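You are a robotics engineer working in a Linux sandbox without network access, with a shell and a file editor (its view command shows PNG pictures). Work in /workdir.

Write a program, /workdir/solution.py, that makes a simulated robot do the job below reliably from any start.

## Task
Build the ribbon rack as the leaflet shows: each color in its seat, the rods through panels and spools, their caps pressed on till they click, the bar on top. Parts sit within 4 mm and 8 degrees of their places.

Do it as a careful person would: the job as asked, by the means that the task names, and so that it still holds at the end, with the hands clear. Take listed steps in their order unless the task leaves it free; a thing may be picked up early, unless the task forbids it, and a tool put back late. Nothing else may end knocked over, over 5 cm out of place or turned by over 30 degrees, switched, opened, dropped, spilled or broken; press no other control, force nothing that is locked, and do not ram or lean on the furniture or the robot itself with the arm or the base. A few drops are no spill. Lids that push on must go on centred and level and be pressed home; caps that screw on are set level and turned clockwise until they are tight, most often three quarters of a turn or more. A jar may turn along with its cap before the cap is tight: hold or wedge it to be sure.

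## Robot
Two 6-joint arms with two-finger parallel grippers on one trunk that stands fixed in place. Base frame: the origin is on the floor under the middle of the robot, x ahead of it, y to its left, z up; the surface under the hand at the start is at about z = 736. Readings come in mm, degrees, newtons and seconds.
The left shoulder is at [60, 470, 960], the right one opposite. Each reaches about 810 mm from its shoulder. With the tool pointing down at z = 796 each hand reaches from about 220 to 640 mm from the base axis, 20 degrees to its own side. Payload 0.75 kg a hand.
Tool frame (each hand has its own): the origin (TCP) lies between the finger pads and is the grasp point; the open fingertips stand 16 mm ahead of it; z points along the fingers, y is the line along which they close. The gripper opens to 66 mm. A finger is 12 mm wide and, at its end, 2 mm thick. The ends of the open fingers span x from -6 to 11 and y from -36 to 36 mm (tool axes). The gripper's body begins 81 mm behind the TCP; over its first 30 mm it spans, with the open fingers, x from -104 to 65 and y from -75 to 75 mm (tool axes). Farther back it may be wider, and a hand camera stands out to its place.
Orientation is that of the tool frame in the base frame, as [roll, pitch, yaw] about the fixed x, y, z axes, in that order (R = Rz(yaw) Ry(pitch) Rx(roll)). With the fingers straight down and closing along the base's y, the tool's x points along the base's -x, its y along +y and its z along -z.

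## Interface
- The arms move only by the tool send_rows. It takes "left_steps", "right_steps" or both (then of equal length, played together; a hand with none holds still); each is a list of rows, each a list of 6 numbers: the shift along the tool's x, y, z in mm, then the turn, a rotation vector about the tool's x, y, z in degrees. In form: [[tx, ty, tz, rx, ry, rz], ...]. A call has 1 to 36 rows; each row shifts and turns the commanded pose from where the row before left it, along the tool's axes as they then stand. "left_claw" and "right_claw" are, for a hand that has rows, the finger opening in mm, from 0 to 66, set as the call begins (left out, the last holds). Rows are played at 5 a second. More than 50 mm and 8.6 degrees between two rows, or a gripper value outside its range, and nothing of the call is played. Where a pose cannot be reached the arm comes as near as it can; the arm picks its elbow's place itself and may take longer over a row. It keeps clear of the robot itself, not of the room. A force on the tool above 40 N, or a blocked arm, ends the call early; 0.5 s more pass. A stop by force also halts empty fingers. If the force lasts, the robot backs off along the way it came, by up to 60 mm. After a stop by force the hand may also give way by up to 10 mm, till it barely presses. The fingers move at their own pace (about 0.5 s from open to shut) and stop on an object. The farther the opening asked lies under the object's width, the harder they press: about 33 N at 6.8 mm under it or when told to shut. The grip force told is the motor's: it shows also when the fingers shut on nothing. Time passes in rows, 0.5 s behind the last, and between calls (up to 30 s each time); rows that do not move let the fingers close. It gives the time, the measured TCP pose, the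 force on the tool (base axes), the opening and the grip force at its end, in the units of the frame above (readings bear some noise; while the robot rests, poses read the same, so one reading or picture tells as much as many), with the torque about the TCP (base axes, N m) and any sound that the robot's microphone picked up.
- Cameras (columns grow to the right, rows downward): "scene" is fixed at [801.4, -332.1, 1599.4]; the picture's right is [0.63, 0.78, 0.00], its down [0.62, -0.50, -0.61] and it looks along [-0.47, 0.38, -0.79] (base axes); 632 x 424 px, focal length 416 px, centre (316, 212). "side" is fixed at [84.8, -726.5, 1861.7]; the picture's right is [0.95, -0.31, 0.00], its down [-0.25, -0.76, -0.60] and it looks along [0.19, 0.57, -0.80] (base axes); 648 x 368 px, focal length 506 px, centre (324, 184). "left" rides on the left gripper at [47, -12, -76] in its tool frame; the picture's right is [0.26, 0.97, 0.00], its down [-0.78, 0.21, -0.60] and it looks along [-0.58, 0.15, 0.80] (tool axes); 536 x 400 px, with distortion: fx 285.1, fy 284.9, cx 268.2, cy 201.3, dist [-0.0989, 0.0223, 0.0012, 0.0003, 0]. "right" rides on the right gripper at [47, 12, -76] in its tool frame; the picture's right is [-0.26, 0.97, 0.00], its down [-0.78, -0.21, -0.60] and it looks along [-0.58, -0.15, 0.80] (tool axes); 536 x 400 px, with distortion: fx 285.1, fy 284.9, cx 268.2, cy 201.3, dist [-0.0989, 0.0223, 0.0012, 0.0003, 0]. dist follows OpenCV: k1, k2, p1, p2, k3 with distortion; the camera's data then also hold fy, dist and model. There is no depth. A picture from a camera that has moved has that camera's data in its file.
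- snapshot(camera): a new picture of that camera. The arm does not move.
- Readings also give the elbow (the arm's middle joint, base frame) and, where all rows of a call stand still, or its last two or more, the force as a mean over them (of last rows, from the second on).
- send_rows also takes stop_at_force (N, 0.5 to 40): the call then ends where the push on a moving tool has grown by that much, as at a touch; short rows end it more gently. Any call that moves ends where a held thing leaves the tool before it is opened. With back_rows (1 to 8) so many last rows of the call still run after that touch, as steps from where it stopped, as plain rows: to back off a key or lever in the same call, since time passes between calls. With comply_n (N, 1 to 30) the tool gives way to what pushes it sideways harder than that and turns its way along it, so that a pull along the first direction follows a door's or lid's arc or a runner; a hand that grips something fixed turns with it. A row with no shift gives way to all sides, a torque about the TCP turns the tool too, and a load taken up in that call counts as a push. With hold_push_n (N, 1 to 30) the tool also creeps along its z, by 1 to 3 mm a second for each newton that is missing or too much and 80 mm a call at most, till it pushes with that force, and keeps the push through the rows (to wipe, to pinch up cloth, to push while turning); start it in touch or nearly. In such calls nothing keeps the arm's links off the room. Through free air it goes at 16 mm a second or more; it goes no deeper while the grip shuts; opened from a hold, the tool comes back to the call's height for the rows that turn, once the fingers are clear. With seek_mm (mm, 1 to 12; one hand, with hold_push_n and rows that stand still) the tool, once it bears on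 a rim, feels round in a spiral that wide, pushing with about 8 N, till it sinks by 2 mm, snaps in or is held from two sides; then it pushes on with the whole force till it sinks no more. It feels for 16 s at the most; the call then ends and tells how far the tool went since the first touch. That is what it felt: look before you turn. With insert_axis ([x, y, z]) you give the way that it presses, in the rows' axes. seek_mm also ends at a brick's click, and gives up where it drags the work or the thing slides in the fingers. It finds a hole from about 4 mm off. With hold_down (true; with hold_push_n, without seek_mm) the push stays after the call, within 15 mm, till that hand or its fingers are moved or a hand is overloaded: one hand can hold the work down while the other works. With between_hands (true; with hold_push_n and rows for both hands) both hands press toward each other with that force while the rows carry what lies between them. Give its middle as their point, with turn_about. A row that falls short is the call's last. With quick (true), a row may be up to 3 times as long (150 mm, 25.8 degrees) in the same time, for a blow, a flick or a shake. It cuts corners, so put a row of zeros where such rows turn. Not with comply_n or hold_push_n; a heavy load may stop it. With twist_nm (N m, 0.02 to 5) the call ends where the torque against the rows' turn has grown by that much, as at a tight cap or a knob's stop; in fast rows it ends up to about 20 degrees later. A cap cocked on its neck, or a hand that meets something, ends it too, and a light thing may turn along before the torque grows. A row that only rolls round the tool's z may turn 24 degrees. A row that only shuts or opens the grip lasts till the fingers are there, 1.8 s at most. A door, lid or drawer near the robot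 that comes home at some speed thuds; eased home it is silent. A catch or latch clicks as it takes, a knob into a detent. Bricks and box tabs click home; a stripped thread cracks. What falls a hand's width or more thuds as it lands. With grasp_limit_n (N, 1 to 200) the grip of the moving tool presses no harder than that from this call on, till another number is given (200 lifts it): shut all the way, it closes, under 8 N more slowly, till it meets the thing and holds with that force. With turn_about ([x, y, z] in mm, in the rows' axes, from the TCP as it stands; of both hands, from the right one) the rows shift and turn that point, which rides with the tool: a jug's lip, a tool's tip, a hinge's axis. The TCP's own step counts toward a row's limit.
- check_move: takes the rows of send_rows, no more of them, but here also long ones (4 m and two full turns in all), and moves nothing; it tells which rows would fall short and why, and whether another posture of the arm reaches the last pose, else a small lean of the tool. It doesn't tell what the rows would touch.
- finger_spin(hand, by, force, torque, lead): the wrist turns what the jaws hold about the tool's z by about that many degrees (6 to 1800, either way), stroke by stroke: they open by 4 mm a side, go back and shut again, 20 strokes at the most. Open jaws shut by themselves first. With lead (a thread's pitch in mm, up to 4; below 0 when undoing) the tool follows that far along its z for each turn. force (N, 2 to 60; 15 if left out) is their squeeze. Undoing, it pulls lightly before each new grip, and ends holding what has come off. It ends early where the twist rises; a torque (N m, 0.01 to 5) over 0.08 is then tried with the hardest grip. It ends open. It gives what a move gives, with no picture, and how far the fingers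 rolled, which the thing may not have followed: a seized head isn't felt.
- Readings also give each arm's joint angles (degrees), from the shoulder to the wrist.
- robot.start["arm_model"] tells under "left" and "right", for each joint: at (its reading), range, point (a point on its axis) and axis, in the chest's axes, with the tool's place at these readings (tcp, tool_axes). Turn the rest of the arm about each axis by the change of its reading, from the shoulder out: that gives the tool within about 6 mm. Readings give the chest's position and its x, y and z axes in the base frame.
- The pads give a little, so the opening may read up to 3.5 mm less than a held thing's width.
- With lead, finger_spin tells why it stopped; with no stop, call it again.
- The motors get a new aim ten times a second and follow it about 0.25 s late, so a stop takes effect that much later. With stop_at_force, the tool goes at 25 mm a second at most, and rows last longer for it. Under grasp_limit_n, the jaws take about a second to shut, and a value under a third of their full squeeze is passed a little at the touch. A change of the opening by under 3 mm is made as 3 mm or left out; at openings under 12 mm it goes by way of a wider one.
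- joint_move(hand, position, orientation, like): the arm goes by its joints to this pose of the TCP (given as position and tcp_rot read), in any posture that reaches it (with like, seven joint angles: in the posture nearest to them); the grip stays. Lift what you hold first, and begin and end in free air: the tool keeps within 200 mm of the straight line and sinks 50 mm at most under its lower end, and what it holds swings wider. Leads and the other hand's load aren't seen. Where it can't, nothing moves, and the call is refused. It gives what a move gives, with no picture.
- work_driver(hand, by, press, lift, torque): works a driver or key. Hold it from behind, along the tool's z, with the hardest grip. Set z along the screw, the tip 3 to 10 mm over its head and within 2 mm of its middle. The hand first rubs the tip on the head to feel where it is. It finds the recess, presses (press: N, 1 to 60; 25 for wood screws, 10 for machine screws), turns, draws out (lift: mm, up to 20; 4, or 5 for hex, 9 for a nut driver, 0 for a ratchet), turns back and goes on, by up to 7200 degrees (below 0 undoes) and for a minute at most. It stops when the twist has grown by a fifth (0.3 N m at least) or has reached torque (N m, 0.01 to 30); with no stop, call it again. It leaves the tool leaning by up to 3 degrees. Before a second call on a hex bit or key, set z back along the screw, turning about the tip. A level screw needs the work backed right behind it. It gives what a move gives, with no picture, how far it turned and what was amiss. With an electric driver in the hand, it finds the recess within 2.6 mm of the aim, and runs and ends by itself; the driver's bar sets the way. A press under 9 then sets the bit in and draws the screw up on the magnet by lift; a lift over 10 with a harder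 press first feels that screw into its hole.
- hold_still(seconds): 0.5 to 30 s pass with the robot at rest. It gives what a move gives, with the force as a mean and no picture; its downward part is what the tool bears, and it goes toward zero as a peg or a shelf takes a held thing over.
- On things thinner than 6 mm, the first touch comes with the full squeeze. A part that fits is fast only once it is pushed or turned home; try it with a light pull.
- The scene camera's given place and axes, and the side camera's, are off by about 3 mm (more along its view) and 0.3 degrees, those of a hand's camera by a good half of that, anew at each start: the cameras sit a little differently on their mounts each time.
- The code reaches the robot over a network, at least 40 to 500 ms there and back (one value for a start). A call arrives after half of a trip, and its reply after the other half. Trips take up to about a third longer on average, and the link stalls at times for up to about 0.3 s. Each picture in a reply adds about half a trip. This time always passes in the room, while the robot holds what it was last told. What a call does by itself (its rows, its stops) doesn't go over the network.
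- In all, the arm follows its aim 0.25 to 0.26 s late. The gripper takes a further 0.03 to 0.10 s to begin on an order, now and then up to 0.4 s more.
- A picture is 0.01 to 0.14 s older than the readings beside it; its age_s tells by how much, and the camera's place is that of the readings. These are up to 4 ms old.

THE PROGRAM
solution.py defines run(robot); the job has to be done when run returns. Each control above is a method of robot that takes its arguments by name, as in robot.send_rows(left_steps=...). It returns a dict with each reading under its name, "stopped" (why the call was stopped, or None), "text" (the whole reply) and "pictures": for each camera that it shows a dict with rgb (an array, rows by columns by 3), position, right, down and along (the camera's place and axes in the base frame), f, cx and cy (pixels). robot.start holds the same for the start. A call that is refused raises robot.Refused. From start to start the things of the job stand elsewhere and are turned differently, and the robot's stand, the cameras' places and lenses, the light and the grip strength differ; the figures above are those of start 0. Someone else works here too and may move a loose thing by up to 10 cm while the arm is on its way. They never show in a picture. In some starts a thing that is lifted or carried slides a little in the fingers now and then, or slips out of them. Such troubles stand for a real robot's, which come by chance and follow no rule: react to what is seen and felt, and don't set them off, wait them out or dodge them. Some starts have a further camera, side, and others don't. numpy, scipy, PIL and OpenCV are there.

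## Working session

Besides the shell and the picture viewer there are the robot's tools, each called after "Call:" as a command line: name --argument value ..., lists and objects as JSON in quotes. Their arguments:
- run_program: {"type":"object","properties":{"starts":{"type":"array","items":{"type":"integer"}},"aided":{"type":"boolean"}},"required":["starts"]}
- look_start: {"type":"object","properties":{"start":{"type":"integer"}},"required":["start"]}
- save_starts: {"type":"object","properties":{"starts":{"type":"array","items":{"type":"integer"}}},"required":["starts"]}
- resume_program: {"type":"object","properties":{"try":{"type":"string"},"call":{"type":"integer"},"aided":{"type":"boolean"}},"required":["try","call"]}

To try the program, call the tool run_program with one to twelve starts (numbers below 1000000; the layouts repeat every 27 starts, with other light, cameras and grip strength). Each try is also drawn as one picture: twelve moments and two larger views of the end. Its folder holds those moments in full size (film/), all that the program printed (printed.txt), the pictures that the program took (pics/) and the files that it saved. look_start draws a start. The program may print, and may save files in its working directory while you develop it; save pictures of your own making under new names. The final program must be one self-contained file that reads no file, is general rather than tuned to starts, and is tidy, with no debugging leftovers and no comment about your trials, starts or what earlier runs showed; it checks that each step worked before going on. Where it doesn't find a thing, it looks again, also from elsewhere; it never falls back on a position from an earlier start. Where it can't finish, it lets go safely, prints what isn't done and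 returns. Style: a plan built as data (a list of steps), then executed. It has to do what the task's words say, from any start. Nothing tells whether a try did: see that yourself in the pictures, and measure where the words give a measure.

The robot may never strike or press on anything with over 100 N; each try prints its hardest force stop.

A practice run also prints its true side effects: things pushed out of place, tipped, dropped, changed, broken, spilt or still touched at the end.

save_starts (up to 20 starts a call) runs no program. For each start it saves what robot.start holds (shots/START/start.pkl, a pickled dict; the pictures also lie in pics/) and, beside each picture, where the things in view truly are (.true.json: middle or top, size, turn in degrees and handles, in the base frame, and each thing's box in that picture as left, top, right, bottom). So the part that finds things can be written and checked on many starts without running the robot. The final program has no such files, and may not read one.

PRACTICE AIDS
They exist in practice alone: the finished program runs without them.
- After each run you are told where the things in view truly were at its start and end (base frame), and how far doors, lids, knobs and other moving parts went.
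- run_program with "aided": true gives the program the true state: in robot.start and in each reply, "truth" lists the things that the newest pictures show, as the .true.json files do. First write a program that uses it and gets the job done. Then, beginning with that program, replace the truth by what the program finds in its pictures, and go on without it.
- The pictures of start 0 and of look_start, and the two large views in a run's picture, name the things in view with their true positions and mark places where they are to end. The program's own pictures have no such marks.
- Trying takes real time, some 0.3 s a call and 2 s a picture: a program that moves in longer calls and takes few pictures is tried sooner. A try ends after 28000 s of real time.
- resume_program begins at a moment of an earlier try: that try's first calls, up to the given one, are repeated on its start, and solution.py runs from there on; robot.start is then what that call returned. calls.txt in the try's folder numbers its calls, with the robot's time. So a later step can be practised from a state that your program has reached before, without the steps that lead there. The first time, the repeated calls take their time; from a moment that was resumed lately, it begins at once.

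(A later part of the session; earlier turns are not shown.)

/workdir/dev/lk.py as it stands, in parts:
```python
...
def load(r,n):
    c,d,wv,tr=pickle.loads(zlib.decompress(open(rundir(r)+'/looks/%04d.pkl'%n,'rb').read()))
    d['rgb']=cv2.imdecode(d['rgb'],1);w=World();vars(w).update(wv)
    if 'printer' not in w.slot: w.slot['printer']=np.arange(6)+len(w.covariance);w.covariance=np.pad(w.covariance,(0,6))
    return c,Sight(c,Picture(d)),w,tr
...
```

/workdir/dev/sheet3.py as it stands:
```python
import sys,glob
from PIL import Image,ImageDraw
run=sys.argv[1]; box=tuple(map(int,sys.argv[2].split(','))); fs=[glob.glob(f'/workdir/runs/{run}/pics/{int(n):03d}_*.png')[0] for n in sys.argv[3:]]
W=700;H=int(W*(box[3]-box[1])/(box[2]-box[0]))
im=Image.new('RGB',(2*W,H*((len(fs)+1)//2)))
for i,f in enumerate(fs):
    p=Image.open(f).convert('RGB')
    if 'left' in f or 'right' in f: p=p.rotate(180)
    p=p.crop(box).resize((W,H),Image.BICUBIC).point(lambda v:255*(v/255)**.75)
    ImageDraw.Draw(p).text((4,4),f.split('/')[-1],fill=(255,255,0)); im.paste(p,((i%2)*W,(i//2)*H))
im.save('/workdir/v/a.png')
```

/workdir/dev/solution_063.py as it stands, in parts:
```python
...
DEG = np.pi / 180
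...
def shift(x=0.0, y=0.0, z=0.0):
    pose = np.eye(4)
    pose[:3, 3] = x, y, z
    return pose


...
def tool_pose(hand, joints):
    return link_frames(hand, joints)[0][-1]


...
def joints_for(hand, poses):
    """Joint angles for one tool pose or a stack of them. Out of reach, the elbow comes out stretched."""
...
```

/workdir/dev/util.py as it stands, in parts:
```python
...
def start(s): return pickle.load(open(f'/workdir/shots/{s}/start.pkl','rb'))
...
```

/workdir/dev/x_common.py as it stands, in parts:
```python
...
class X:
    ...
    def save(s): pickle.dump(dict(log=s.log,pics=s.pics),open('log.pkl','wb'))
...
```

```bash
cd /workdir/dev && cat ../runs/066*/pics/521_right.json; echo; sed -n '/^def gravity_torques/,/^# The world/p' ../solution.py | head -190; ls *.py
```

```text
{"position": [473.7, -44.4, 916.5], "right": [-0.9651, 0.1104, 0.2377], "down": [0.2613, 0.3321, 0.9063], "along": [0.0212, 0.9368, -0.3493], "f": 285.1, "cx": 268.2, "cy": 201.3, "fy": 284.9, "dist": [-0.0989, 0.0223, 0.0012, 0.0003, 0], "model": "radial", "age_s": 0.046}
def gravity_torques(hand, joints):
    """What the arm's own weight does to each joint, in N m."""
    frames, axes = link_frames(hand, joints)
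    torques = np.zeros(6)
    for link, mass, middle in MASSES:
        levers = apply(frames[link], middle) - frames[:link + 1, :3, 3]
        torques[:link + 1] += np.sum(axes[:link + 1] * np.cross(levers, -9.81e-3 * mass * Z), 1)
    return torques


def joints_for(hand, poses):
    """Joint angles for one tool pose or a stack of them. Out of reach, the elbow comes out stretched."""
    wrist = poses[..., :3, 3] - LINKS[5][2] * poses[..., :3, 2] - SHOULDER[hand]
    swing, out = np.arctan2(wrist[..., 1], wrist[..., 0]), np.hypot(wrist[..., 0], wrist[..., 1])
    upper, fore, crank = np.linalg.norm(LINKS[2]), LINKS[3][2] + LINKS[4][2], np.arctan2(LINKS[2][0], LINKS[2][2])
    bend = np.arccos(np.clip((np.sum(wrist ** 2, -1) - upper ** 2 - fore ** 2) / (2 * upper * fore), -1, 1))
    lift = np.arctan2(out, wrist[..., 2]) - np.arctan2(fore * np.sin(bend), upper + fore * np.cos(bend))
    forearm = Rotation.from_euler("ZY", np.stack([swing, lift + bend], -1).reshape(-1, 2)).as_matrix()
    rest = np.swapaxes(forearm.reshape(poses[..., :3, :3].shape), -1, -2) @ poses[..., :3, :3]
    return np.stack([SIDE[hand] * swing, lift - crank, bend + crank,
                     SIDE[hand] * np.arctan2(rest[..., 1, 2], rest[..., 0, 2]),
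                     np.arccos(np.clip(rest[..., 2, 2], -1, 1)),
                     SIDE[hand] * np.arctan2(rest[..., 2, 1], -rest[..., 2, 0])], -1)


# ---------------------------------------------------------------------------------------------------
# What is known about the room

def play(mm, degrees):
    """Spreads of a pose along and about its three axes, each given as one number or as three."""
    return np.r_[np.ones(3) * mm, np.ones(3) * DEG * degrees]


CAMERAS = ("left", "right", "scene", "side")
TABLE_HEIGHT = 740.0
ARM_ERROR = np.array([1.3, 1.3, 1.3, 3.5, 3, 3.5, 0.15, 0.2]) * DEG  # joints' zeros; sag per N m of two joints
SEATED = play(0.4, 0.6)
HAND_SLACK, HAND_RATTLE = play(1.2, 0.35), play(0.35, 0.12)


class World:
    """A tree of frames with one Kalman filter over all of them and over the errors of both arms."""

    def __init__(self):
        names = ["table", *HANDS, *(f"{camera} camera" for camera in CAMERAS), *SHAPES]
        self.slot = {name: np.arange(6) + 6 * number for number, name in enumerate(names)}
        self.arm_slot = {hand: np.arange(8) + 6 * len(names) + 8 * number for number, hand in enumerate(HANDS)}
        self.covariance = np.diag(np.r_[np.zeros(6 * len(names)), ARM_ERROR, ARM_ERROR] ** 2)
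        self.arm_error = {hand: np.zeros(8) for hand in HANDS}
        self.parent, self.local, self.joints, self.opening = {}, {}, {}, {}
        self.put("table", None, shift(z=TABLE_HEIGHT), play((0, 0, 10), 0))
        for hand in HANDS:
            self.put(hand, None, np.eye(4), HAND_SLACK)
        for holder, parts in PACKING.items():
            for part, pose in parts.items():
                self.put(part, holder, pose, SEATED)

    def copy(self):
        return copy.deepcopy(self)

    def become(self, other):
        vars(self).update(vars(other.copy()))

    def put(self, name, parent, local, spread):
        """Places a frame anew, forgetting what was known about it."""
        self.parent[name], self.local[name] = parent, local
        self.covariance[self.slot[name]] = self.covariance[:, self.slot[name]] = 0
        self.loosen(name, spread)

    def forget(self, name):
        """Marks a thing as lost. Its local pose then tells where over the table it was last."""
        if name in self.parent:
            self.local[name] = self.pose(name, "table")
            del self.parent[name]

    def swap(self, one, another):
        """Lets two parts of the same shape trade their names."""
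        for table in (self.slot, self.parent, self.local):
            table[one], table[another] = table[another], table[one]

    def loosen(self, name, spread, about=np.eye(4)):
        """Allows for a motion of that spread, in the axes of a pose that is given in the frame."""
        root = adjoint(about) * spread
        self.covariance[np.ix_(self.slot[name], self.slot[name])] += root @ root.T

    def jostle(self, name, mm):
        """Allows for a thing on the table having been pushed by about so much."""
        if self.parent.get(name) == "table":
            level = inverse(self.local[name]) @ shift(*self.local[name][:3, 3])
            self.loosen(name, play((mm, mm, 0), (0, 0, 0.6 * mm)), level)

    def waver(self):
        """Allows for some of the fits so far having been wrong."""
        self.loosen("table", play((0, 0, 1), 0))
        for name in SHAPES:
            self.jostle(name, 4)
        for slot in self.arm_slot.values():
            self.covariance[slot, slot] += (ARM_ERROR / 4) ** 2

    def lineage(self, name):
        """The frame and those that carry it; empty if its place is not known."""
        line = []
        while name in self.parent:
            line.append(name)
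            name = self.parent[name]
        return line if name is None else []

    def things(self, within=None):
        """The things whose place is known, or those of them that a frame carries (itself included)."""
        return [name for name in SHAPES if (within or name) in self.lineage(name)]

    def shape(self, name):
        return finger_shape(round(self.opening[name], 1)) if name in HANDS else SHAPES[name]

    def _error_terms(self, hand, joints):
        return np.c_[np.eye(6), np.diag(gravity_torques(hand, joints))[:, 1:3]]

    def true_joints(self, hand, readings):
        return readings + self._error_terms(hand, readings) @ self.arm_error[hand]

    def readings_for(self, hand, pose):
        """The joint readings at which the tool truly has that pose."""
        true = joints_for(hand, pose @ inverse(self.local[hand]))
        readings = true.copy()
        for _ in range(2):
            readings += true - self.true_joints(hand, readings)
        return readings

    def pose(self, name, seen_from=None):
        pose = np.eye(4)
        for frame in self.lineage(name):
            pose = self.local[frame] @ pose
            if frame in HANDS:
                pose = tool_pose(frame, self.true_joints(frame, self.joints[frame])) @ pose
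        return inverse(self.pose(seen_from)) @ pose if seen_from else pose

    def slopes(self, name):
        """How the frame moves in the base frame with each of the filter's unknowns."""
        slopes = np.zeros((6, len(self.covariance)))
        for frame in self.lineage(name):
            slopes[:, self.slot[frame]] = adjoint(self.pose(frame))
            if frame in HANDS:
                twists = joint_twists(frame, self.true_joints(frame, self.joints[frame]))
                slopes[:, self.arm_slot[frame]] = twists @ self._error_terms(frame, self.joints[frame])
        return slopes

    def _relative_slopes(self, name, other):
        return adjoint(inverse(self.pose(name))) @ (self.slopes(name) - self.slopes(other))

    def doubt(self, name, other):
        """The spread in mm of a frame's place as seen from another."""
        slopes = self._relative_slopes(name, other)[:3]
        return np.sqrt(np.trace(slopes @ self.covariance @ slopes.T))

    def _redefine(self, name, rows):
        change = np.eye(len(self.covariance))
        change[self.slot[name]] = rows
        self.covariance = change @ self.covariance @ change.T

    def hand_over(self, name, parent, symmetry=np.eye(4)):
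        """From now on the thing moves with that parent. Its frame may be turned by one of its symmetries."""
        self._redefine(name, adjoint(inverse(symmetry)) @ self._relative_slopes(name, parent))
        self.local[name] = self.pose(name, parent) @ symmetry
        self.parent[name] = parent

    def read_arm(self, hand, joints, opening):
        """Takes new readings. The farther the arm went, the less of the hand's known slack still holds."""
        way = np.linalg.norm(joints - self.joints.get(hand, joints))
        self.joints[hand], self.opening[hand] = joints, opening
        if way > 0.25 * DEG:
            kept = np.exp(-way / (60 * DEG))
            self._redefine(hand, kept * np.eye(len(self.covariance))[self.slot[hand]])
            self.local[hand] = from_step(kept * step_between(np.eye(4), self.local[hand]))
            self.loosen(hand, np.sqrt((1 - kept ** 2) * HAND_SLACK ** 2 + HAND_RATTLE ** 2))

    def correct(self, step):
        for name in self.local:
            self.local[name] = self.local[name] @ from_step(step[self.slot[name]])
        for hand in HANDS:
            self.arm_error[hand] = self.arm_error[hand] + step[self.arm_slot[hand]]

    def modes(self, slopes):
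        """Independent changes of the unknowns, each of one spread, that span what those slopes can show."""
        values, vectors = np.linalg.eigh(slopes @ self.covariance @ slopes.T)
        shown = values > 1e-5
        return self.covariance @ slopes.T @ vectors[:, shown] / np.sqrt(values[shown])

    def learn(self, modes, information):
        eye = np.eye(len(information))
        self.covariance = self.covariance - modes @ (eye - np.linalg.inv(eye + information)) @ modes.T
a5.py
a6.py
armfit.py
ba.py
check063.py
e1.py
e2.py
e3.py
e4.py
e5.py
e6.py
e7.py
e8.py
e9.py
edges.py
endsheet.py
exp_bar.py
f1.py
f2.py
f3.py
f4.py
f5.py
final_build.py
fing.py
kin.py
kp.py
kp2.py
lib.py
lk.py
meas0.py
mkck.py
o2.py
o3.py
o4.py
o5.py
o6.py
old_choose_handover.py
old_reach_handover.py
old_skills.py
ortho.py
pm.py
probe.py
q1.py
q2.py
q2b.py
q3.py
q4.py
q5.py
q6.py
q7.py
q8.py
q9.py
sheet2.py
sheet3.py
snaps.py
solution_063.py
stands.py
sub.py
t_aw.py
t_bar.py
t_barcost.py
t_barcost2.py
t_bare.py
t_cal.py
t_cap.py
t_col.py
t_colour.py
t_dim.py
t_entry.py
t_fallen.py
t_find.py
t_find2.py
t_fit.py
t_h.py
t_handy.py
t_held.py
t_hp.py
t_hp2.py
t_hp3.py
t_judge.py
t_knob.py
t_knob2.py
t_len.py
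t_len2.py
t_len3.py
t_len4.py
t_lo.py
t_mask.py
t_p2.py
t_plan.py
t_rod.py
t_rum.py
t_rum2.py
t_rum3.py
t_s4.py
t_sc.py
t_search.py
t_side.py
t_slide.py
t_sq.py
t_top.py
t_v.py
t_v2.py
t_ws.py
util.py
wrap.py
x1.py
x2.py
x3.py
x4.py
x5.py
x6.py
x_common.py
zm.py
```

```bash
cd /workdir/dev && sed -n '/^# Driving/,/^HANDLING/p' ../solution.py | head -175; grep -n "^# [A-Z]" ../solution.py
```

```text
# Driving the soft joints

GIVE = np.array([0.68, 0.25, 0.25, 1.1, 0.5, 3.0]) * DEG  # per N m
SAG = np.array([0, 0.17, 0.15, 1.4, 0.85, 0]) * DEG  # per N m of the arm's own weight
FRICTION = np.array([0.28, 0.34, 0.43, 0.13, 0.12, 0.3]) * DEG  # lead that a joint needs to move
FRICTION_BY_LOAD = np.array([0, 0.06, 0, 0, 0, 0]) * DEG
LEAST_TURN = np.array([0.05, 0.04, 0.05, 0.1, 0.08, 0.15]) * DEG
AIM_SCATTER = play(0.4, 0.12)  # by which the robot misses a commanded pose, anew with each move
ROW_SHIFT, ROW_TURN, MOST_ROWS = 48.0, 8.3 * DEG, 36
STILL = [0.0] * 6


class Drive:
    """Turns wanted joint readings into rows, and learns by how much a command has to lead each joint."""

    def __init__(self, hand, joints):
        self.hand = hand
        self.leads = np.zeros(12)  # further leads: to one side, and to the side that a joint moves to
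        self.covariance = np.diag(np.repeat([0.12 * DEG, 0.08 * DEG], 6) ** 2)
        self.lose_track(joints)

    def _command_for(self, joints, torques=0.0):
        weight = gravity_torques(self.hand, joints)
        friction = FRICTION + FRICTION_BY_LOAD * np.abs(weight) + self.leads[6:]
        return tool_pose(self.hand, joints - SAG * weight + self.leads[:6] + self.way * friction + GIVE * torques)

    def lose_track(self, joints):
        """The robot has set the commanded pose itself, so it can only be guessed."""
        self.way, self.aim, self.turned_at = np.zeros(6), joints, joints
        self.command, self.exact = self._command_for(joints), False

    def rows(self, start, path, torques=0.0):
        """Rows along a path of joint readings. The first one only takes up the joints' friction."""
        torques = np.broadcast_to(torques, (len(path) + 1, 6))
        ahead = path[min(1, len(path) - 1)] - start
        self.way = np.where(np.abs(ahead) > LEAST_TURN, 0.75 * np.sign(ahead), 0.4 * np.sign(self.way))
        self.aim = self.turned_at = start
        rows = self._rows_to(self._command_for(start, torques[0]))
        for joints, load in zip(path, torques[1:]):
            side = np.sign(joints - self.aim)
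            way = np.where(np.abs(joints - self.aim) > LEAST_TURN, side, self.way)
            self.turned_at = np.where(way == self.way, self.turned_at, self.aim)
            self.way, self.aim = way, np.where(way == side, joints, self.aim)
            rows += self._rows_to(self._command_for(self.aim, load))
        return rows

    def _rows_to(self, pose):
        distance, angle = gap_between(self.command, pose)
        rows = []
        for left in range(int(max(distance / ROW_SHIFT, angle / ROW_TURN)) + 1, 0, -1):
            step = step_between(self.command, pose) / left
            rows.append(np.r_[step[:3].round(1), (step[3:] / DEG).round(2)].tolist())
            self.command = self.command @ from_step(rows[-1] * play(1, 1))
        return rows

    def learn(self, start, reached):
        """After a move through free air: corrects the leads by how far the driven joints fell short."""
        drift = min(1, 0.015 + np.linalg.norm(reached - start) / (60 * DEG))
        self.covariance += np.diag(np.repeat([0.15 * DEG, 0.05 * DEG], 6) ** 2) * drift
        root = np.linalg.pinv(joint_twists(self.hand, reached)) @ adjoint(tool_pose(self.hand, reached)) * AIM_SCATTER
        scatter = np.sum(root ** 2, 1)
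        sticking = 2 * scatter ** 2 / (scatter + (self.aim - self.turned_at) ** 2)
        noise = root @ root.T + np.diag(sticking + (0.04 * DEG) ** 2)
        driven = np.abs(self.way) == 1
        slopes = np.c_[np.eye(6), np.diag(self.way)][driven]
        spread = self.covariance @ slopes.T
        gain = spread @ np.linalg.inv(slopes @ spread + noise[np.ix_(driven, driven)])
        self.leads = np.clip(self.leads + gain @ (self.aim - reached)[driven], -0.3 * DEG, 0.3 * DEG)
        self.covariance -= gain @ spread.T


def paced(hand, waypoints, pace):
    """Joint angles along the waypoints, about pace mm apart, and closer together toward both ends."""
    poses = [tool_pose(hand, joints) for joints in waypoints]
    gaps = np.array([gap_between(a, b) for a, b in zip(poses, poses[1:])])
    lengths = np.c_[gaps * (1, 260), 200 * np.abs(np.diff(waypoints, axis=0))].max(1)
    marks = np.r_[0, np.cumsum(lengths / pace + 1e-9)]
    count = int(marks[-1] + min(2.5, marks[-1])) + 1
    strides = np.minimum(np.minimum(np.arange(1, count + 1) / 2, np.arange(count, 0, -1) ** 1.5 / 8), 1)
    at = np.cumsum(strides) * marks[-1] / strides.sum()
    return np.stack([np.interp(at, marks, angles) for angles in np.transpose(waypoints)], 1)


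# ---------------------------------------------------------------------------------------------------
# What a hand can reach, and how

JOINT_RANGE = np.array([[-120, -60, 22, -165, 9, -166], [120, 66, 170, 165, 120, 166]]) * DEG
EASY_MARGIN = np.array([10, 8, 38, 40, 22, 25]) * DEG
PLATFORM = Shape([box((-200, 185), (-620, 620), (865, 915), "bulk")])
HAND_BULK = Shape([box((-14, 16), (-35, 35), (-20, 16), "bulk"), box((-32, 33), (-55, 55), (-72, -20), "bulk"),
                   box((-104, 65), (-75, 75), (-135, -72), "bulk"), box((-45, 40), (-40, 40), (-240, -135), "bulk")])
FOREARM_BULK = Shape([box((-40, 40), (-40, 40), (-40, 300), "bulk")])


def hand_balls(opening):
    """Spheres (x, y, z, radius) round the gripper, in the tool's axes; roomier away from the fingertips."""
    finger = [(0, 0.5, 16, 0), (9, 0.5, 16, 0), (-2, 5, 3, 4), (9, 5, 3, 4), (-5, 10, -12, 7), (8, 10, -12, 7),
              (-11, 13, -27, 11), (12, 13, -27, 11), (-21, 15, -42, 14), (21, 15, -42, 14), (0, 18, -60, 26)]
    return np.array([(x, side * (opening / 2 + y), z, radius) for x, y, z, radius in finger for side in (-1, 1)]
                    + [(x, y, -85, 22) for x in (-10, 12) for y in (-62, -31, 0, 31, 62)]
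                    + [(-12, 0, -120, 45), (-5, 0, -160, 48), (0, 0, -200, 55), (-78, 0, -108, 46), (50, 0, -82, 28)])


def part_balls(shape, pose):
    """Points (as spheres without radius) that fill the box round a shape."""
    axes = [np.linspace(low, high, 2 + int((high - low) / 22)) for low, high in zip(shape.corners.min(0),
                                                                                    shape.corners.max(0))]
    return np.insert(apply(pose, list(itertools.product(*axes))), 3, 0, axis=1)


def clearance(tools, balls, obstacles, floor):
    """For each tool pose, how far (40 mm at most) its spheres stay from the table and from (shape, pose) things."""
    middles = balls[:, :3] @ tools[:, :3, :3].transpose(0, 2, 1) + tools[:, None, :3, 3]
    radii = np.broadcast_to(balls[:, 3], middles.shape[:2])
    gaps = np.minimum(middles[..., 2] - floor - radii, 40)
    for shape, pose in obstacles:
        local = apply(inverse(pose), middles)
        outside = np.maximum(0, np.maximum(shape.corners.min(0) - local, local - shape.corners.max(0)))
        rough = np.linalg.norm(outside, axis=-1)
        near = rough - radii < gaps
        if near.any():
            exact = np.min([(local[near] @ solid.normals.T - solid.offsets).max(1) for solid in shape.solids], 0)
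            exact = np.where(rough[near] > 0, np.maximum(exact, rough[near]), exact)
            gaps[near] = np.minimum(gaps[near], exact - radii[near])
    return gaps.min(1)


def strain(hand, tools):
    """A cost for coming near the joints' limits, a stretched elbow or a straight wrist; infinite beyond."""
    joints = joints_for(hand, tools)
    margin = np.minimum(joints - JOINT_RANGE[0], JOINT_RANGE[1] - joints) / EASY_MARGIN
    return np.where(margin.min(-1) < 0, np.inf, 4 * np.sum(np.maximum(0, 1 - margin) ** 2, -1)
                    + 0.06 * joints[..., 5] ** 2 + 0.1 * joints[..., 3] ** 2)


def grips(points, leans, best_lean, depth, across=0):
    """Tool poses on a part, each with its cost. The fingertips reach by depth past one of the points.

    The fingers close along y, turned about z by across. A positive lean lowers the camera's side.
    """
    choices = list(itertools.product(points, leans))
    return (np.array([shift(*point[:3]) @ turn(Z, across * DEG) @ turn(Y, np.pi - lean * DEG)
                      @ shift(-3, 0, depth - abs(lean) / 20 - 16) for point, lean in choices]),
            np.array([point[3] + ((lean - best_lean) / 55) ** 2 for point, lean in choices]))


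SPINS = np.array([turn(X, angle * DEG) for angle in range(0, 360, 6)])
ENDS = np.array([np.eye(4), turn(Z, np.pi)])
ROLLS = np.array([shift(y=6 * np.sign(angle)) @ turn(X, -angle * DEG) @ shift(y=-6 * np.sign(angle) - angle / 8)
                  for angle in range(-32, 33, 8)])  # by which slanting fingers roll the bar as they shut on it

# Per kind of part: its width between the fingers, the opening to approach it with, its symmetries and grips.
Handling = collections.namedtuple("Handling", "width opening symmetries grips grip_costs")
HANDLING = dict(
28:# Rigid motions
101:# Shapes
176:# The kit. Round parts have their axis along x; holders have their origin on the table.
309:# Pictures, and the outlines of shapes in them
491:# Kinematics
546:# What is known about the room
722:# Seeing
726:# The share of an outline that a picture bears out, the share that is in view, the weight of the edges that agree.
995:# Driving the soft joints
1079:# What a hand can reach, and how
1146:# Per kind of part: its width between the fingers, the opening to approach it with, its symmetries and grips.
1281:# Moving and looking
1521:# Choosing hands and grips
1523:# A part's pose in a holder, the direction from which it goes in there, over what length it is guided, at which
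1526:# The tool's pose on the part before the fingers shut (aim) and after (grip), and the part's pose in the holder.
1705:# The steps of the job
1707:# Per kind of part: its points that enter a seat first, how truly they have to come (along the seat's axes),
2057:# The plan, in the leaflet's order. In the base, x runs to the right and y to the back.
```

```bash
cd /workdir/dev && export OMP_NUM_THREADS=1 OPENBLAS_NUM_THREADS=1 && cat lk.py | head -30; python - <<'E'
import pickle,zlib,sys
sys.path.insert(0,'.')
from solution_063 import *
np.set_printoptions(precision=2,suppress=True,linewidth=200)
s,out=pickle.load(open('../runs/066_start153/probe.pkl','rb'))
print([k for k in s if k not in('pictures',)])
st=pickle.load(open(sorted(__import__('glob').glob('../shots/*/start.pkl'))[0],'rb'))
am=st['arm_model']['right']
print(am if not isinstance(am,dict) else [(j['range']) for j in am.get('joints',[])] or am)
q=np.delete(s['right_joint angles'],2)*DEG
T=tool_pose('right',q); print(T[:3,3])
for dz in (30,20,10,0,-7,-14,-30,-42): print(dz,joints_for('right',shift(z=dz)@T)/DEG)
for n in (464,467,472):
    c,d,w,t=pickle.loads(zlib.decompress(open('../runs/065_start153/looks/%04d.pkl'%n,'rb').read()))
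    print(n,w['joints']['right']/DEG, tool_pose('right',w['joints']['right'])[:3,3], w['arm_error']['right']/DEG)
E
```

```text
"""lk.py run n1 n2 ... : overlay after refit (suffix p = prior)"""
from lib import *
import zlib,os
def rundir(r): return sorted(glob.glob(f'/workdir/runs/{r}*'))[0]
def load(r,n):
    c,d,wv,tr=pickle.loads(zlib.decompress(open(rundir(r)+'/looks/%04d.pkl'%n,'rb').read()))
    d['rgb']=cv2.imdecode(d['rgb'],1);w=World();vars(w).update(wv)
    if 'printer' not in w.slot: w.slot['printer']=np.arange(6)+len(w.covariance);w.covariance=np.pad(w.covariance,(0,6))
    return c,Sight(c,Picture(d)),w,tr
def numbers(r): return sorted(int(f[:4]) for f in os.listdir(rundir(r)+'/looks'))
def relook(c,S,w,focus='base'):
    b=Builder.__new__(Builder);b.world=w;b.snapshot=lambda c:S;b.look(c,focus);return b
if __name__=='__main__':
    r=sys.argv[1];N=numbers(r);ims=[];A=sys.argv[2:];sc=2 if len(A)==1 else 1.5 if len(A)<=2 else 1 if len(A)<=6 else .8
    for a in A:
        n=min(N,key=lambda k:abs(k-int(a.rstrip('pr'))));c,S,w,tr=load(r,n)
        if a[-1] not in 'pr': relook(c,S,w)
        im=draw(S,w,s=sc,names=[c if c in HANDS else 'left'] if a[-1]=='r' else None);cv2.putText(im,str(n),(5,20),0,.6,(255,255,0),2);ims.append(im)
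    montage(ims,'a',min(len(A),3 if len(A)<=6 else 4))
['stopped', 'text', 't', 'left_position', 'left_tcp_rot', 'left_ft_force', 'left_wrist_torque', 'left_gripper_width', 'left_grip_force', 'left_joint angles', 'left_elbow', 'right_position', 'right_tcp_rot', 'right_ft_force', 'right_wrist_torque', 'right_gripper_width', 'right_grip_force', 'right_joint angles', 'right_elbow', "right joints allow a turn about the tool's z of", 'chest position', 'chest axes', 'stops so far', 'truth', 'arm_model']
{'at': [52.25, 17.88, 0.0, 75.67, 0.07, 87.93, 51.9], 'range': [[-175.0, 175.0], [-104.0, 70.0], [0.0, 0.0], [2.0, 178.0], [-175.0, 175.0], [-105.0, 126.0], [-175.0, 175.0]], 'point': [[60.0, -470.0, -48.1], [60.0, -470.0, 0.0], [60.0, -470.0, 0.0], [151.1, -352.3, 267.2], [273.3, -194.5, 254.8], [334.4, -115.6, 248.6], [332.6, -117.6, 143.9]], 'axis': [[0.0, 0.0, 1.0], [-0.7907, 0.6122, 0.0], [0.0, 0.0, 0.0], [-0.7907, 0.6122, 0.0], [0.611, 0.7892, -0.062], [-0.7907, 0.6122, 0.0012], [-0.0168, -0.0197, -0.9997]], 'slides': [False, False, False, False, False, False, False], 'tcp': [331.1, -119.5, 48.9], 'tool_axes': [[-0.9999, -0.0051, 0.0161], [-0.0054, 0.9998, -0.0196], [-0.016, -0.0197, -0.9997]]}
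[473.46  38.95 880.56]
30 [ 42.1   65.76  15.45  30.51  82.   -52.  ]
20 [ 42.1   63.92  21.05  30.84  78.76 -53.94]
10 [ 42.1   63.29  24.2   31.12  76.6  -55.27]
0 [ 42.1  63.1  26.5  31.4  74.8 -56.4]
-7 [ 42.1   63.12  27.79  31.59  73.68 -57.11]
-14 [ 42.1   63.24  28.9   31.79  72.64 -57.78]
-30 [ 42.1   63.8   30.86  32.23  70.51 -59.19]
-42 [ 42.1   64.42  31.92  32.56  69.09 -60.15]
464 [ 42.72  63.48  21.49  29.81  78.5  -53.4 ] [470.4  41.4 901.3] [ 1.18 -0.38  0.19 -2.4  -1.32 -3.29  0.01 -0.03]
467 [ 42.46  62.86  28.18  31.    73.5  -56.6 ] [471.3  40.1 873.2] [ 1.18 -0.39  0.2  -2.4  -1.32 -3.3   0.01 -0.03]
472 [ 42.39  64.88  28.91  31.5   72.13 -58.1 ] [470.7  39.3 847.8] [ 1.18 -0.39  0.2  -2.39 -1.31 -3.3   0.01 -0.03]
```

```bash
cd /workdir && python dev/sheet3.py 064_start156 130,235,400,385 674 683 687 697 701 710 714 723 731 764 && cp v/a.png v/b.png && python dev/sheet3.py 064_start156 150,90,400,400 675 684 698 711 && python - <<'E'
from PIL import Image
im=Image.open('/workdir/v/a.png'); im.resize((im.width*2//3,im.height*2//3)).save('/workdir/v/a.png')
E
```

```text
(no output)
```

View /workdir/v/b.png

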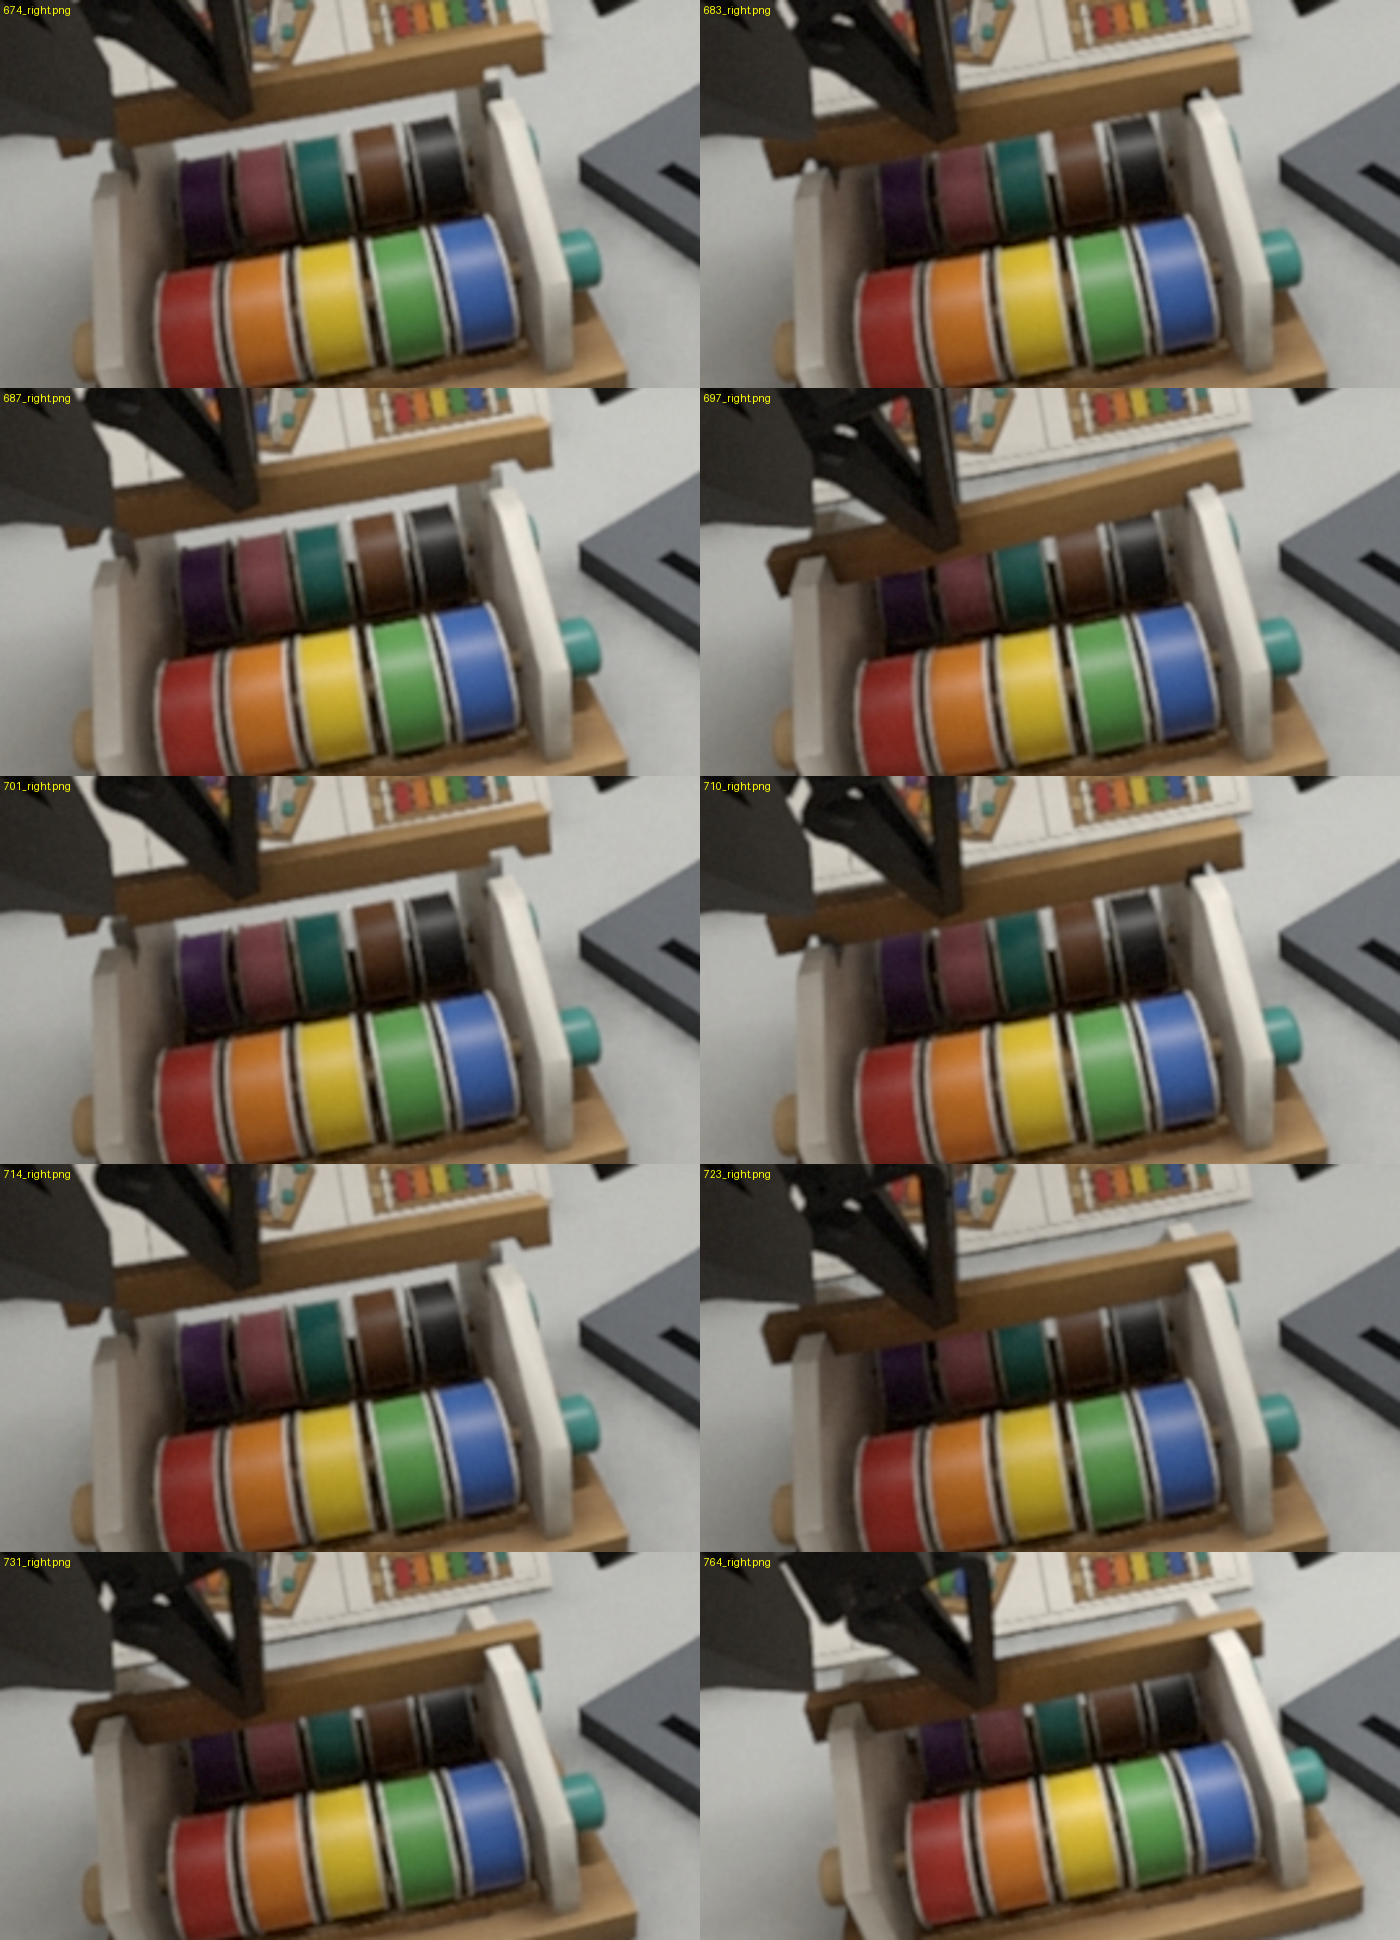

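View /workdir/v/a.png

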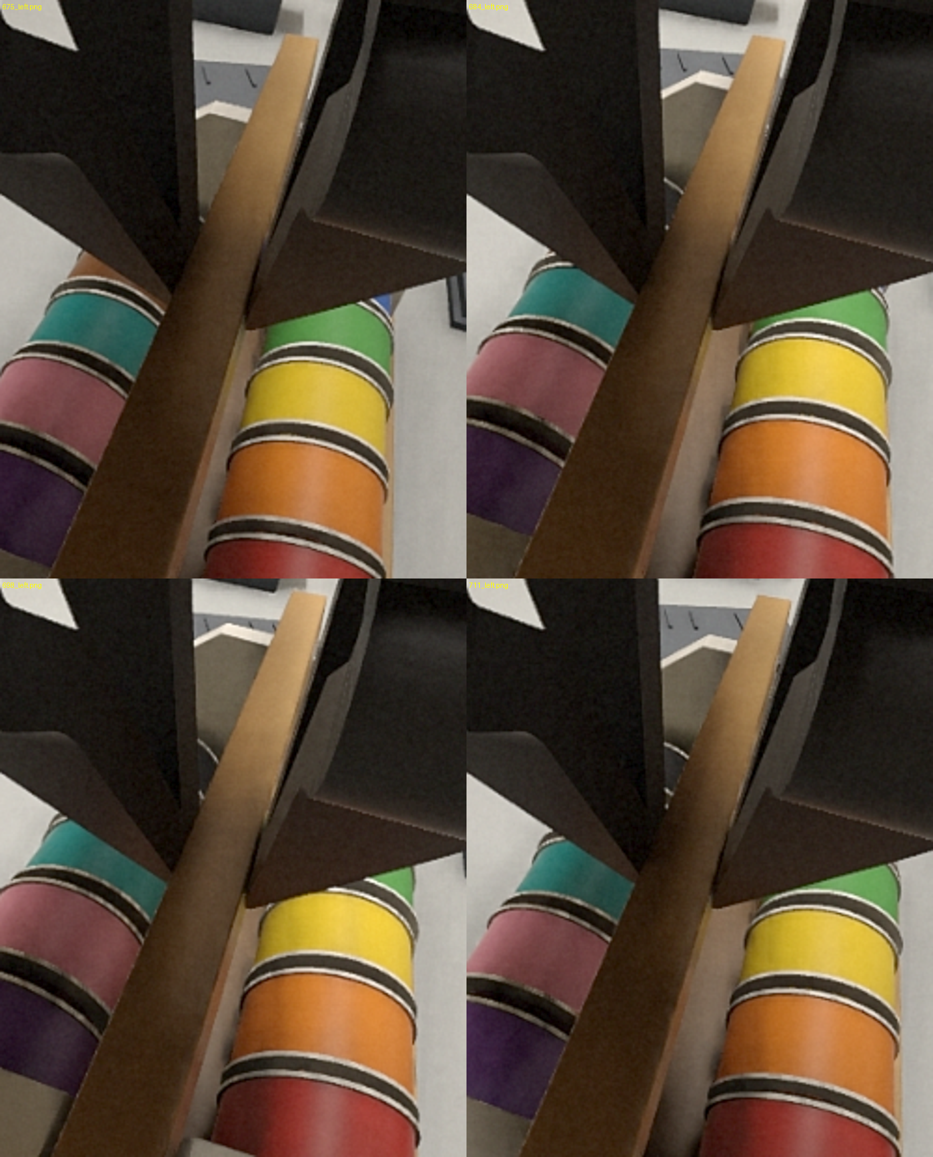

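```bash
cd /workdir && cat > dev/seq.py <<'E'
import sys,glob,os
for R in sys.argv[2:]:
    R='/workdir/runs/'+R
    calls=[l.split() for l in open(R+'/calls.txt')]
    pics=iter(sorted((f for f in glob.glob(R+'/pics/*.png') if not os.path.basename(f).startswith('000')),key=lambda f:int(os.path.basename(f).split('_')[0])))
    out='';n=0
    for c in calls:
        if c[-1]=='send_rows': n+=1; continue
        t=(str(n) if n else '')+(os.path.basename(next(pics)).split('_')[1][0].upper() if c[-1]=='snapshot' else ' <JM%s> '%c[0]); n=0
        if int(c[0])>int(sys.argv[1]): out+=t
    print(R[-12:],out,n)
E
python dev/seq.py 225 064_start156 064_start153 064_start155 063_start151 064_start162 065_start156; awk '/STEP 17/{p=1} p' runs/065_start156/log.txt | grep -v pursue | cut -c1-200 | sed -n '2p;10,40p'
```

```text
064_start156 1L3L1L1L3L3L2R1R3R1R1R4R3R1R1R3R2LR1LR4LR1LR3R2L1L3L2RL1RL2RL1RL3L2R1R4R8 <JM339> 1SSRL2R1R3R1R1L1L6L2RL1RL6RL1RL3RL1RL3L2L1L3L3RL1RL4RL2RL5RL2RL5RL1RL3L2L1L4L1L1L5L1L1L1L1L1L3L1L1L6L1L1L2L1L1L1L1L1L3L2R1R4R1L1L5R1R3R13R1R4R1R1R4R3R1R1R3R1L1L3R1R2R14L1L3L2RL1RL7RL2RL7RL2RL7RL2RL7RL5RL6RL6RL6RL6RL9L8SSRL2L8SSRL2L8SSRL2L8SSRL2L8SSRL2L8SSRL2L 8
064_start153 3R2LR6LR1LR2LR1LR3R2L1L3L2RL1RL2RL1RL3L2R1R3R2LR1LR4LR2LR6LR1LR3R2L1L3L1L1L3L1L1L1L1L1L3L1L1L3L1L1L2L1L1L1L1L1L3L2R1R3R1L1L3R1R3R11 <JM415> 1 <JM417> 1R1R3R1L1L3R1R2R2R2R13R1R4R2LR 34
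064_start155 1R3R1R1R2R3R2L1L3L2RL1RL3RL2RL3RL1RL3L2R1R3R2LR1LR4LR2LR3LR1LR3R2L1L3L1L1L2L1L1L1L1L1L3L1L1L3L1L1L2L1L1L1L2L1L2L1L3L2R1R3R1L1L3R1R3R14R1R3R1L1L3R1R3R13L1L3L2RL1RL5RL5RL6RL6RL6RL6RL6RL6RL6RL9L1L2L1RL5RL3LR 2
063_start151 3L1L1L2L3L1L1L3L1L1L2L3L1L1L5L1L1L2L3L2R1R3R1R1R2R3R1R1R3R2LR1LR5LR6LR1LR2LR1LR3R2L1L3L2RL1RL4RL2RL4RL1RL3L2R1R11 <JM398> 1R1R3R2LR1LR5LR1LR3R2L1L3L1L1L2L1L1L1L1L2L1L3L1L1L3L1L1L3L1L1L1L1L1L3L2R1R3R1L1L4R1R2R13R1R3R1L1L4R1R2R14L1L7L2RL1RL3RL5RL3LR 2
064_start162 3R1R1R2R3R1R1R3R1R1R4R3R1R1R3R2LR1LR5LR2LR5LR2LR2LR1LR3R2R1R4R2LR1LR2LR1LR3R2L1L3L1L1L2L1L1L1L1L1L3L1L1L4L1L1L4L1L1L1L1L1L3L2R1R4R1L1L3R1R5R14R1R4R1L1L4R1R2R13R8SSRL2R1R3R2LR1LR2LR5LR3RL 2
065_start156 1L1L3L3L2R1R3R1R1R3R3R1R1R3R2LR1LR5LR2LR5LR1LR3R2L1L3L2RL1RL3RL2RL2RL1RL3L2R1R3R2LR6LR1LR4LR1LR3R2L1L3L1L1L2L1L1L1L1L1L3L1L1L3L1L1L2L1L1L1L1L1L3L2R1R4R1L1L3R1R2R13R1R3R1R1R3R3R1R1R3R1L1L3R1R3R14L1L3L2RL1RL3RL5RL3LR 2
[519] choice 0.76 left base [ 0.   0.  79.6] lean 16.00
[528] in hand [-0.19  0.02  0.68  1.25  0.1  -0.09]
[529]   mv l [501.8  89.6 905.1] dq [ 17.02  16.2  -50.21  -4.37  12.29  60.23] short [-0.17  0.13 -0.32  0.24  0.23 -0.17] F [-9.8, 7.2, 0.1] w 11.00
[529] watch [ 75  35 190] 0.50
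[530]   mv r [347.8  24.8 979.4] dq [ 62.21  52.   -43.09 -31.83 -27.48  57.56] short [ 0.03 -0.05 -0.06 -0.01  0.23  0.26] F [-3.0, -8.7, -1.8] w 65.70
[533]   mv l [504.4  89.2 873.1] dq [-0.7   0.47  6.07  2.63 -7.74 -4.03] short [-0.01 -0.01  0.2   0.23 -0.01 -0.23] F [0.9, -0.5, 2.4] w 11.00
[536]   mv l [504.   89.6 867.2] dq [-0.07  0.44  0.44  0.53 -0.63 -0.57] short [ 0.11 -0.1   0.28 -0.17 -0.27  0.03] F [1.7, -1.0, 2.4] w 11.00
[536]   align [0.09 0.64 0.66] [-0.09  0.56  0.56]
[537]   mv l [502.8  89.4 866.7] dq [ 0.12 -0.1   0.28 -0.18 -0.27  0.04] short [-0.05  0.12 -0.21  0.04  0.1   0.04] F [1.9, -1.0, 1.9] w 11.00
[537]   align [0.13 0.69 0.06] [-0.13 -0.6   0.03]
[538]   mv l [503.1  88.8 852.2] dq [-0.05  1.11  0.82  0.32 -1.85 -0.57] short [-0.04 -0.02  0.04 -0.07 -0.02  0.23] F [1.8, -1.1, 2.5] w 11.00
[540]  stage 8 [ 0.76 -0.26  7.68] [-0.14 -0.19 -0.03]
[541]   mv l [503.3  88.2 845. ] dq [ 0.02  0.52  0.59 -0.1  -1.07 -0.21] short [-0.01  0.05  0.04 -0.42  0.06  0.39] F [-0.3, 0.9, 5.7] w 11.00
[542]   mv l [503.6  84.  845.8] dq [ 0.15  0.33 -0.6  -0.51  0.36  0.66] short [-0.25 -0.3   0.8  -0.1  -0.34 -0.24] F [-7.4, 7.3, 1.6] w 11.00
[542]  rub 1 [ 5.62 -0.81  1.49]
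[543]   mv l [503.3  92.2 845.1] dq [-0.55 -0.94  2.01  0.05 -0.82 -0.73] short [ 0.05  0.05  0.04  0.05 -0.19  0.27] F [8.1, -7.4, 0.4] w 11.00
[543]  rub -1 [-2.66  0.12  0.61]
[544]   mv l [503.4  85.3 845.6] dq [ 0.36  0.69 -1.16 -0.11  0.28  0.77] short [-0.17 -0.1   0.38 -0.11 -0.18 -0.03] F [-7.2, 6.5, 2.8] w 11.00
[544]  rub 1 [ 4.23 -0.9   1.19]
[545]   mv l [503.   88.9 844.9] dq [-0.31 -0.42  1.   -0.04 -0.42 -0.27] short [-0.07  0.22 -0.38 -0.13  0.43  0.13] F [9.4, -7.2, -1.8] w 11.00
[545]  rub 0 [ 0.67 -0.54  0.53]
[547]  stage -0.50 [ 0.88 -0.82  0.48] [ 0.05 -0.1  -0.04]
[549]   mv l [498.7 109.1 902.2] dq [-1.53 -6.47  0.64 -0.48  6.01  0.15] short [ 0.04 -0.02  0.18 -0.09 -0.36  0.15] F [-0.6, -0.4, -3.6] w 22.00
[551] seated bar [ 0.14 -0.02  0.09] 1.31 (0.92 0.79) (0.51 1.00)
[552] seated bar [ 0.06  0.28 -0.16] 0.35 (0.76 0.88) (0.24 1.00)
[553]   mv l [ 299.9  439.6 1060.2] dq [-27.37 -60.8   48.35 -15.32  23.63  58.63] short [ 0.04 -0.11  0.07 -0.13  0.05  0.23] F [4.2, -1.5, 2.0] w 65.70
[554]   mv r [ 300.5 -439.7 1060. ] dq [-62.24 -52.05  43.15  31.88  27.73 -57.26] short [-0.23 -0.14  0.09  0.17 -0.06 -0.56] F [5.2, 2.1, 2.6] w 65.70
[554] END real 1204
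```

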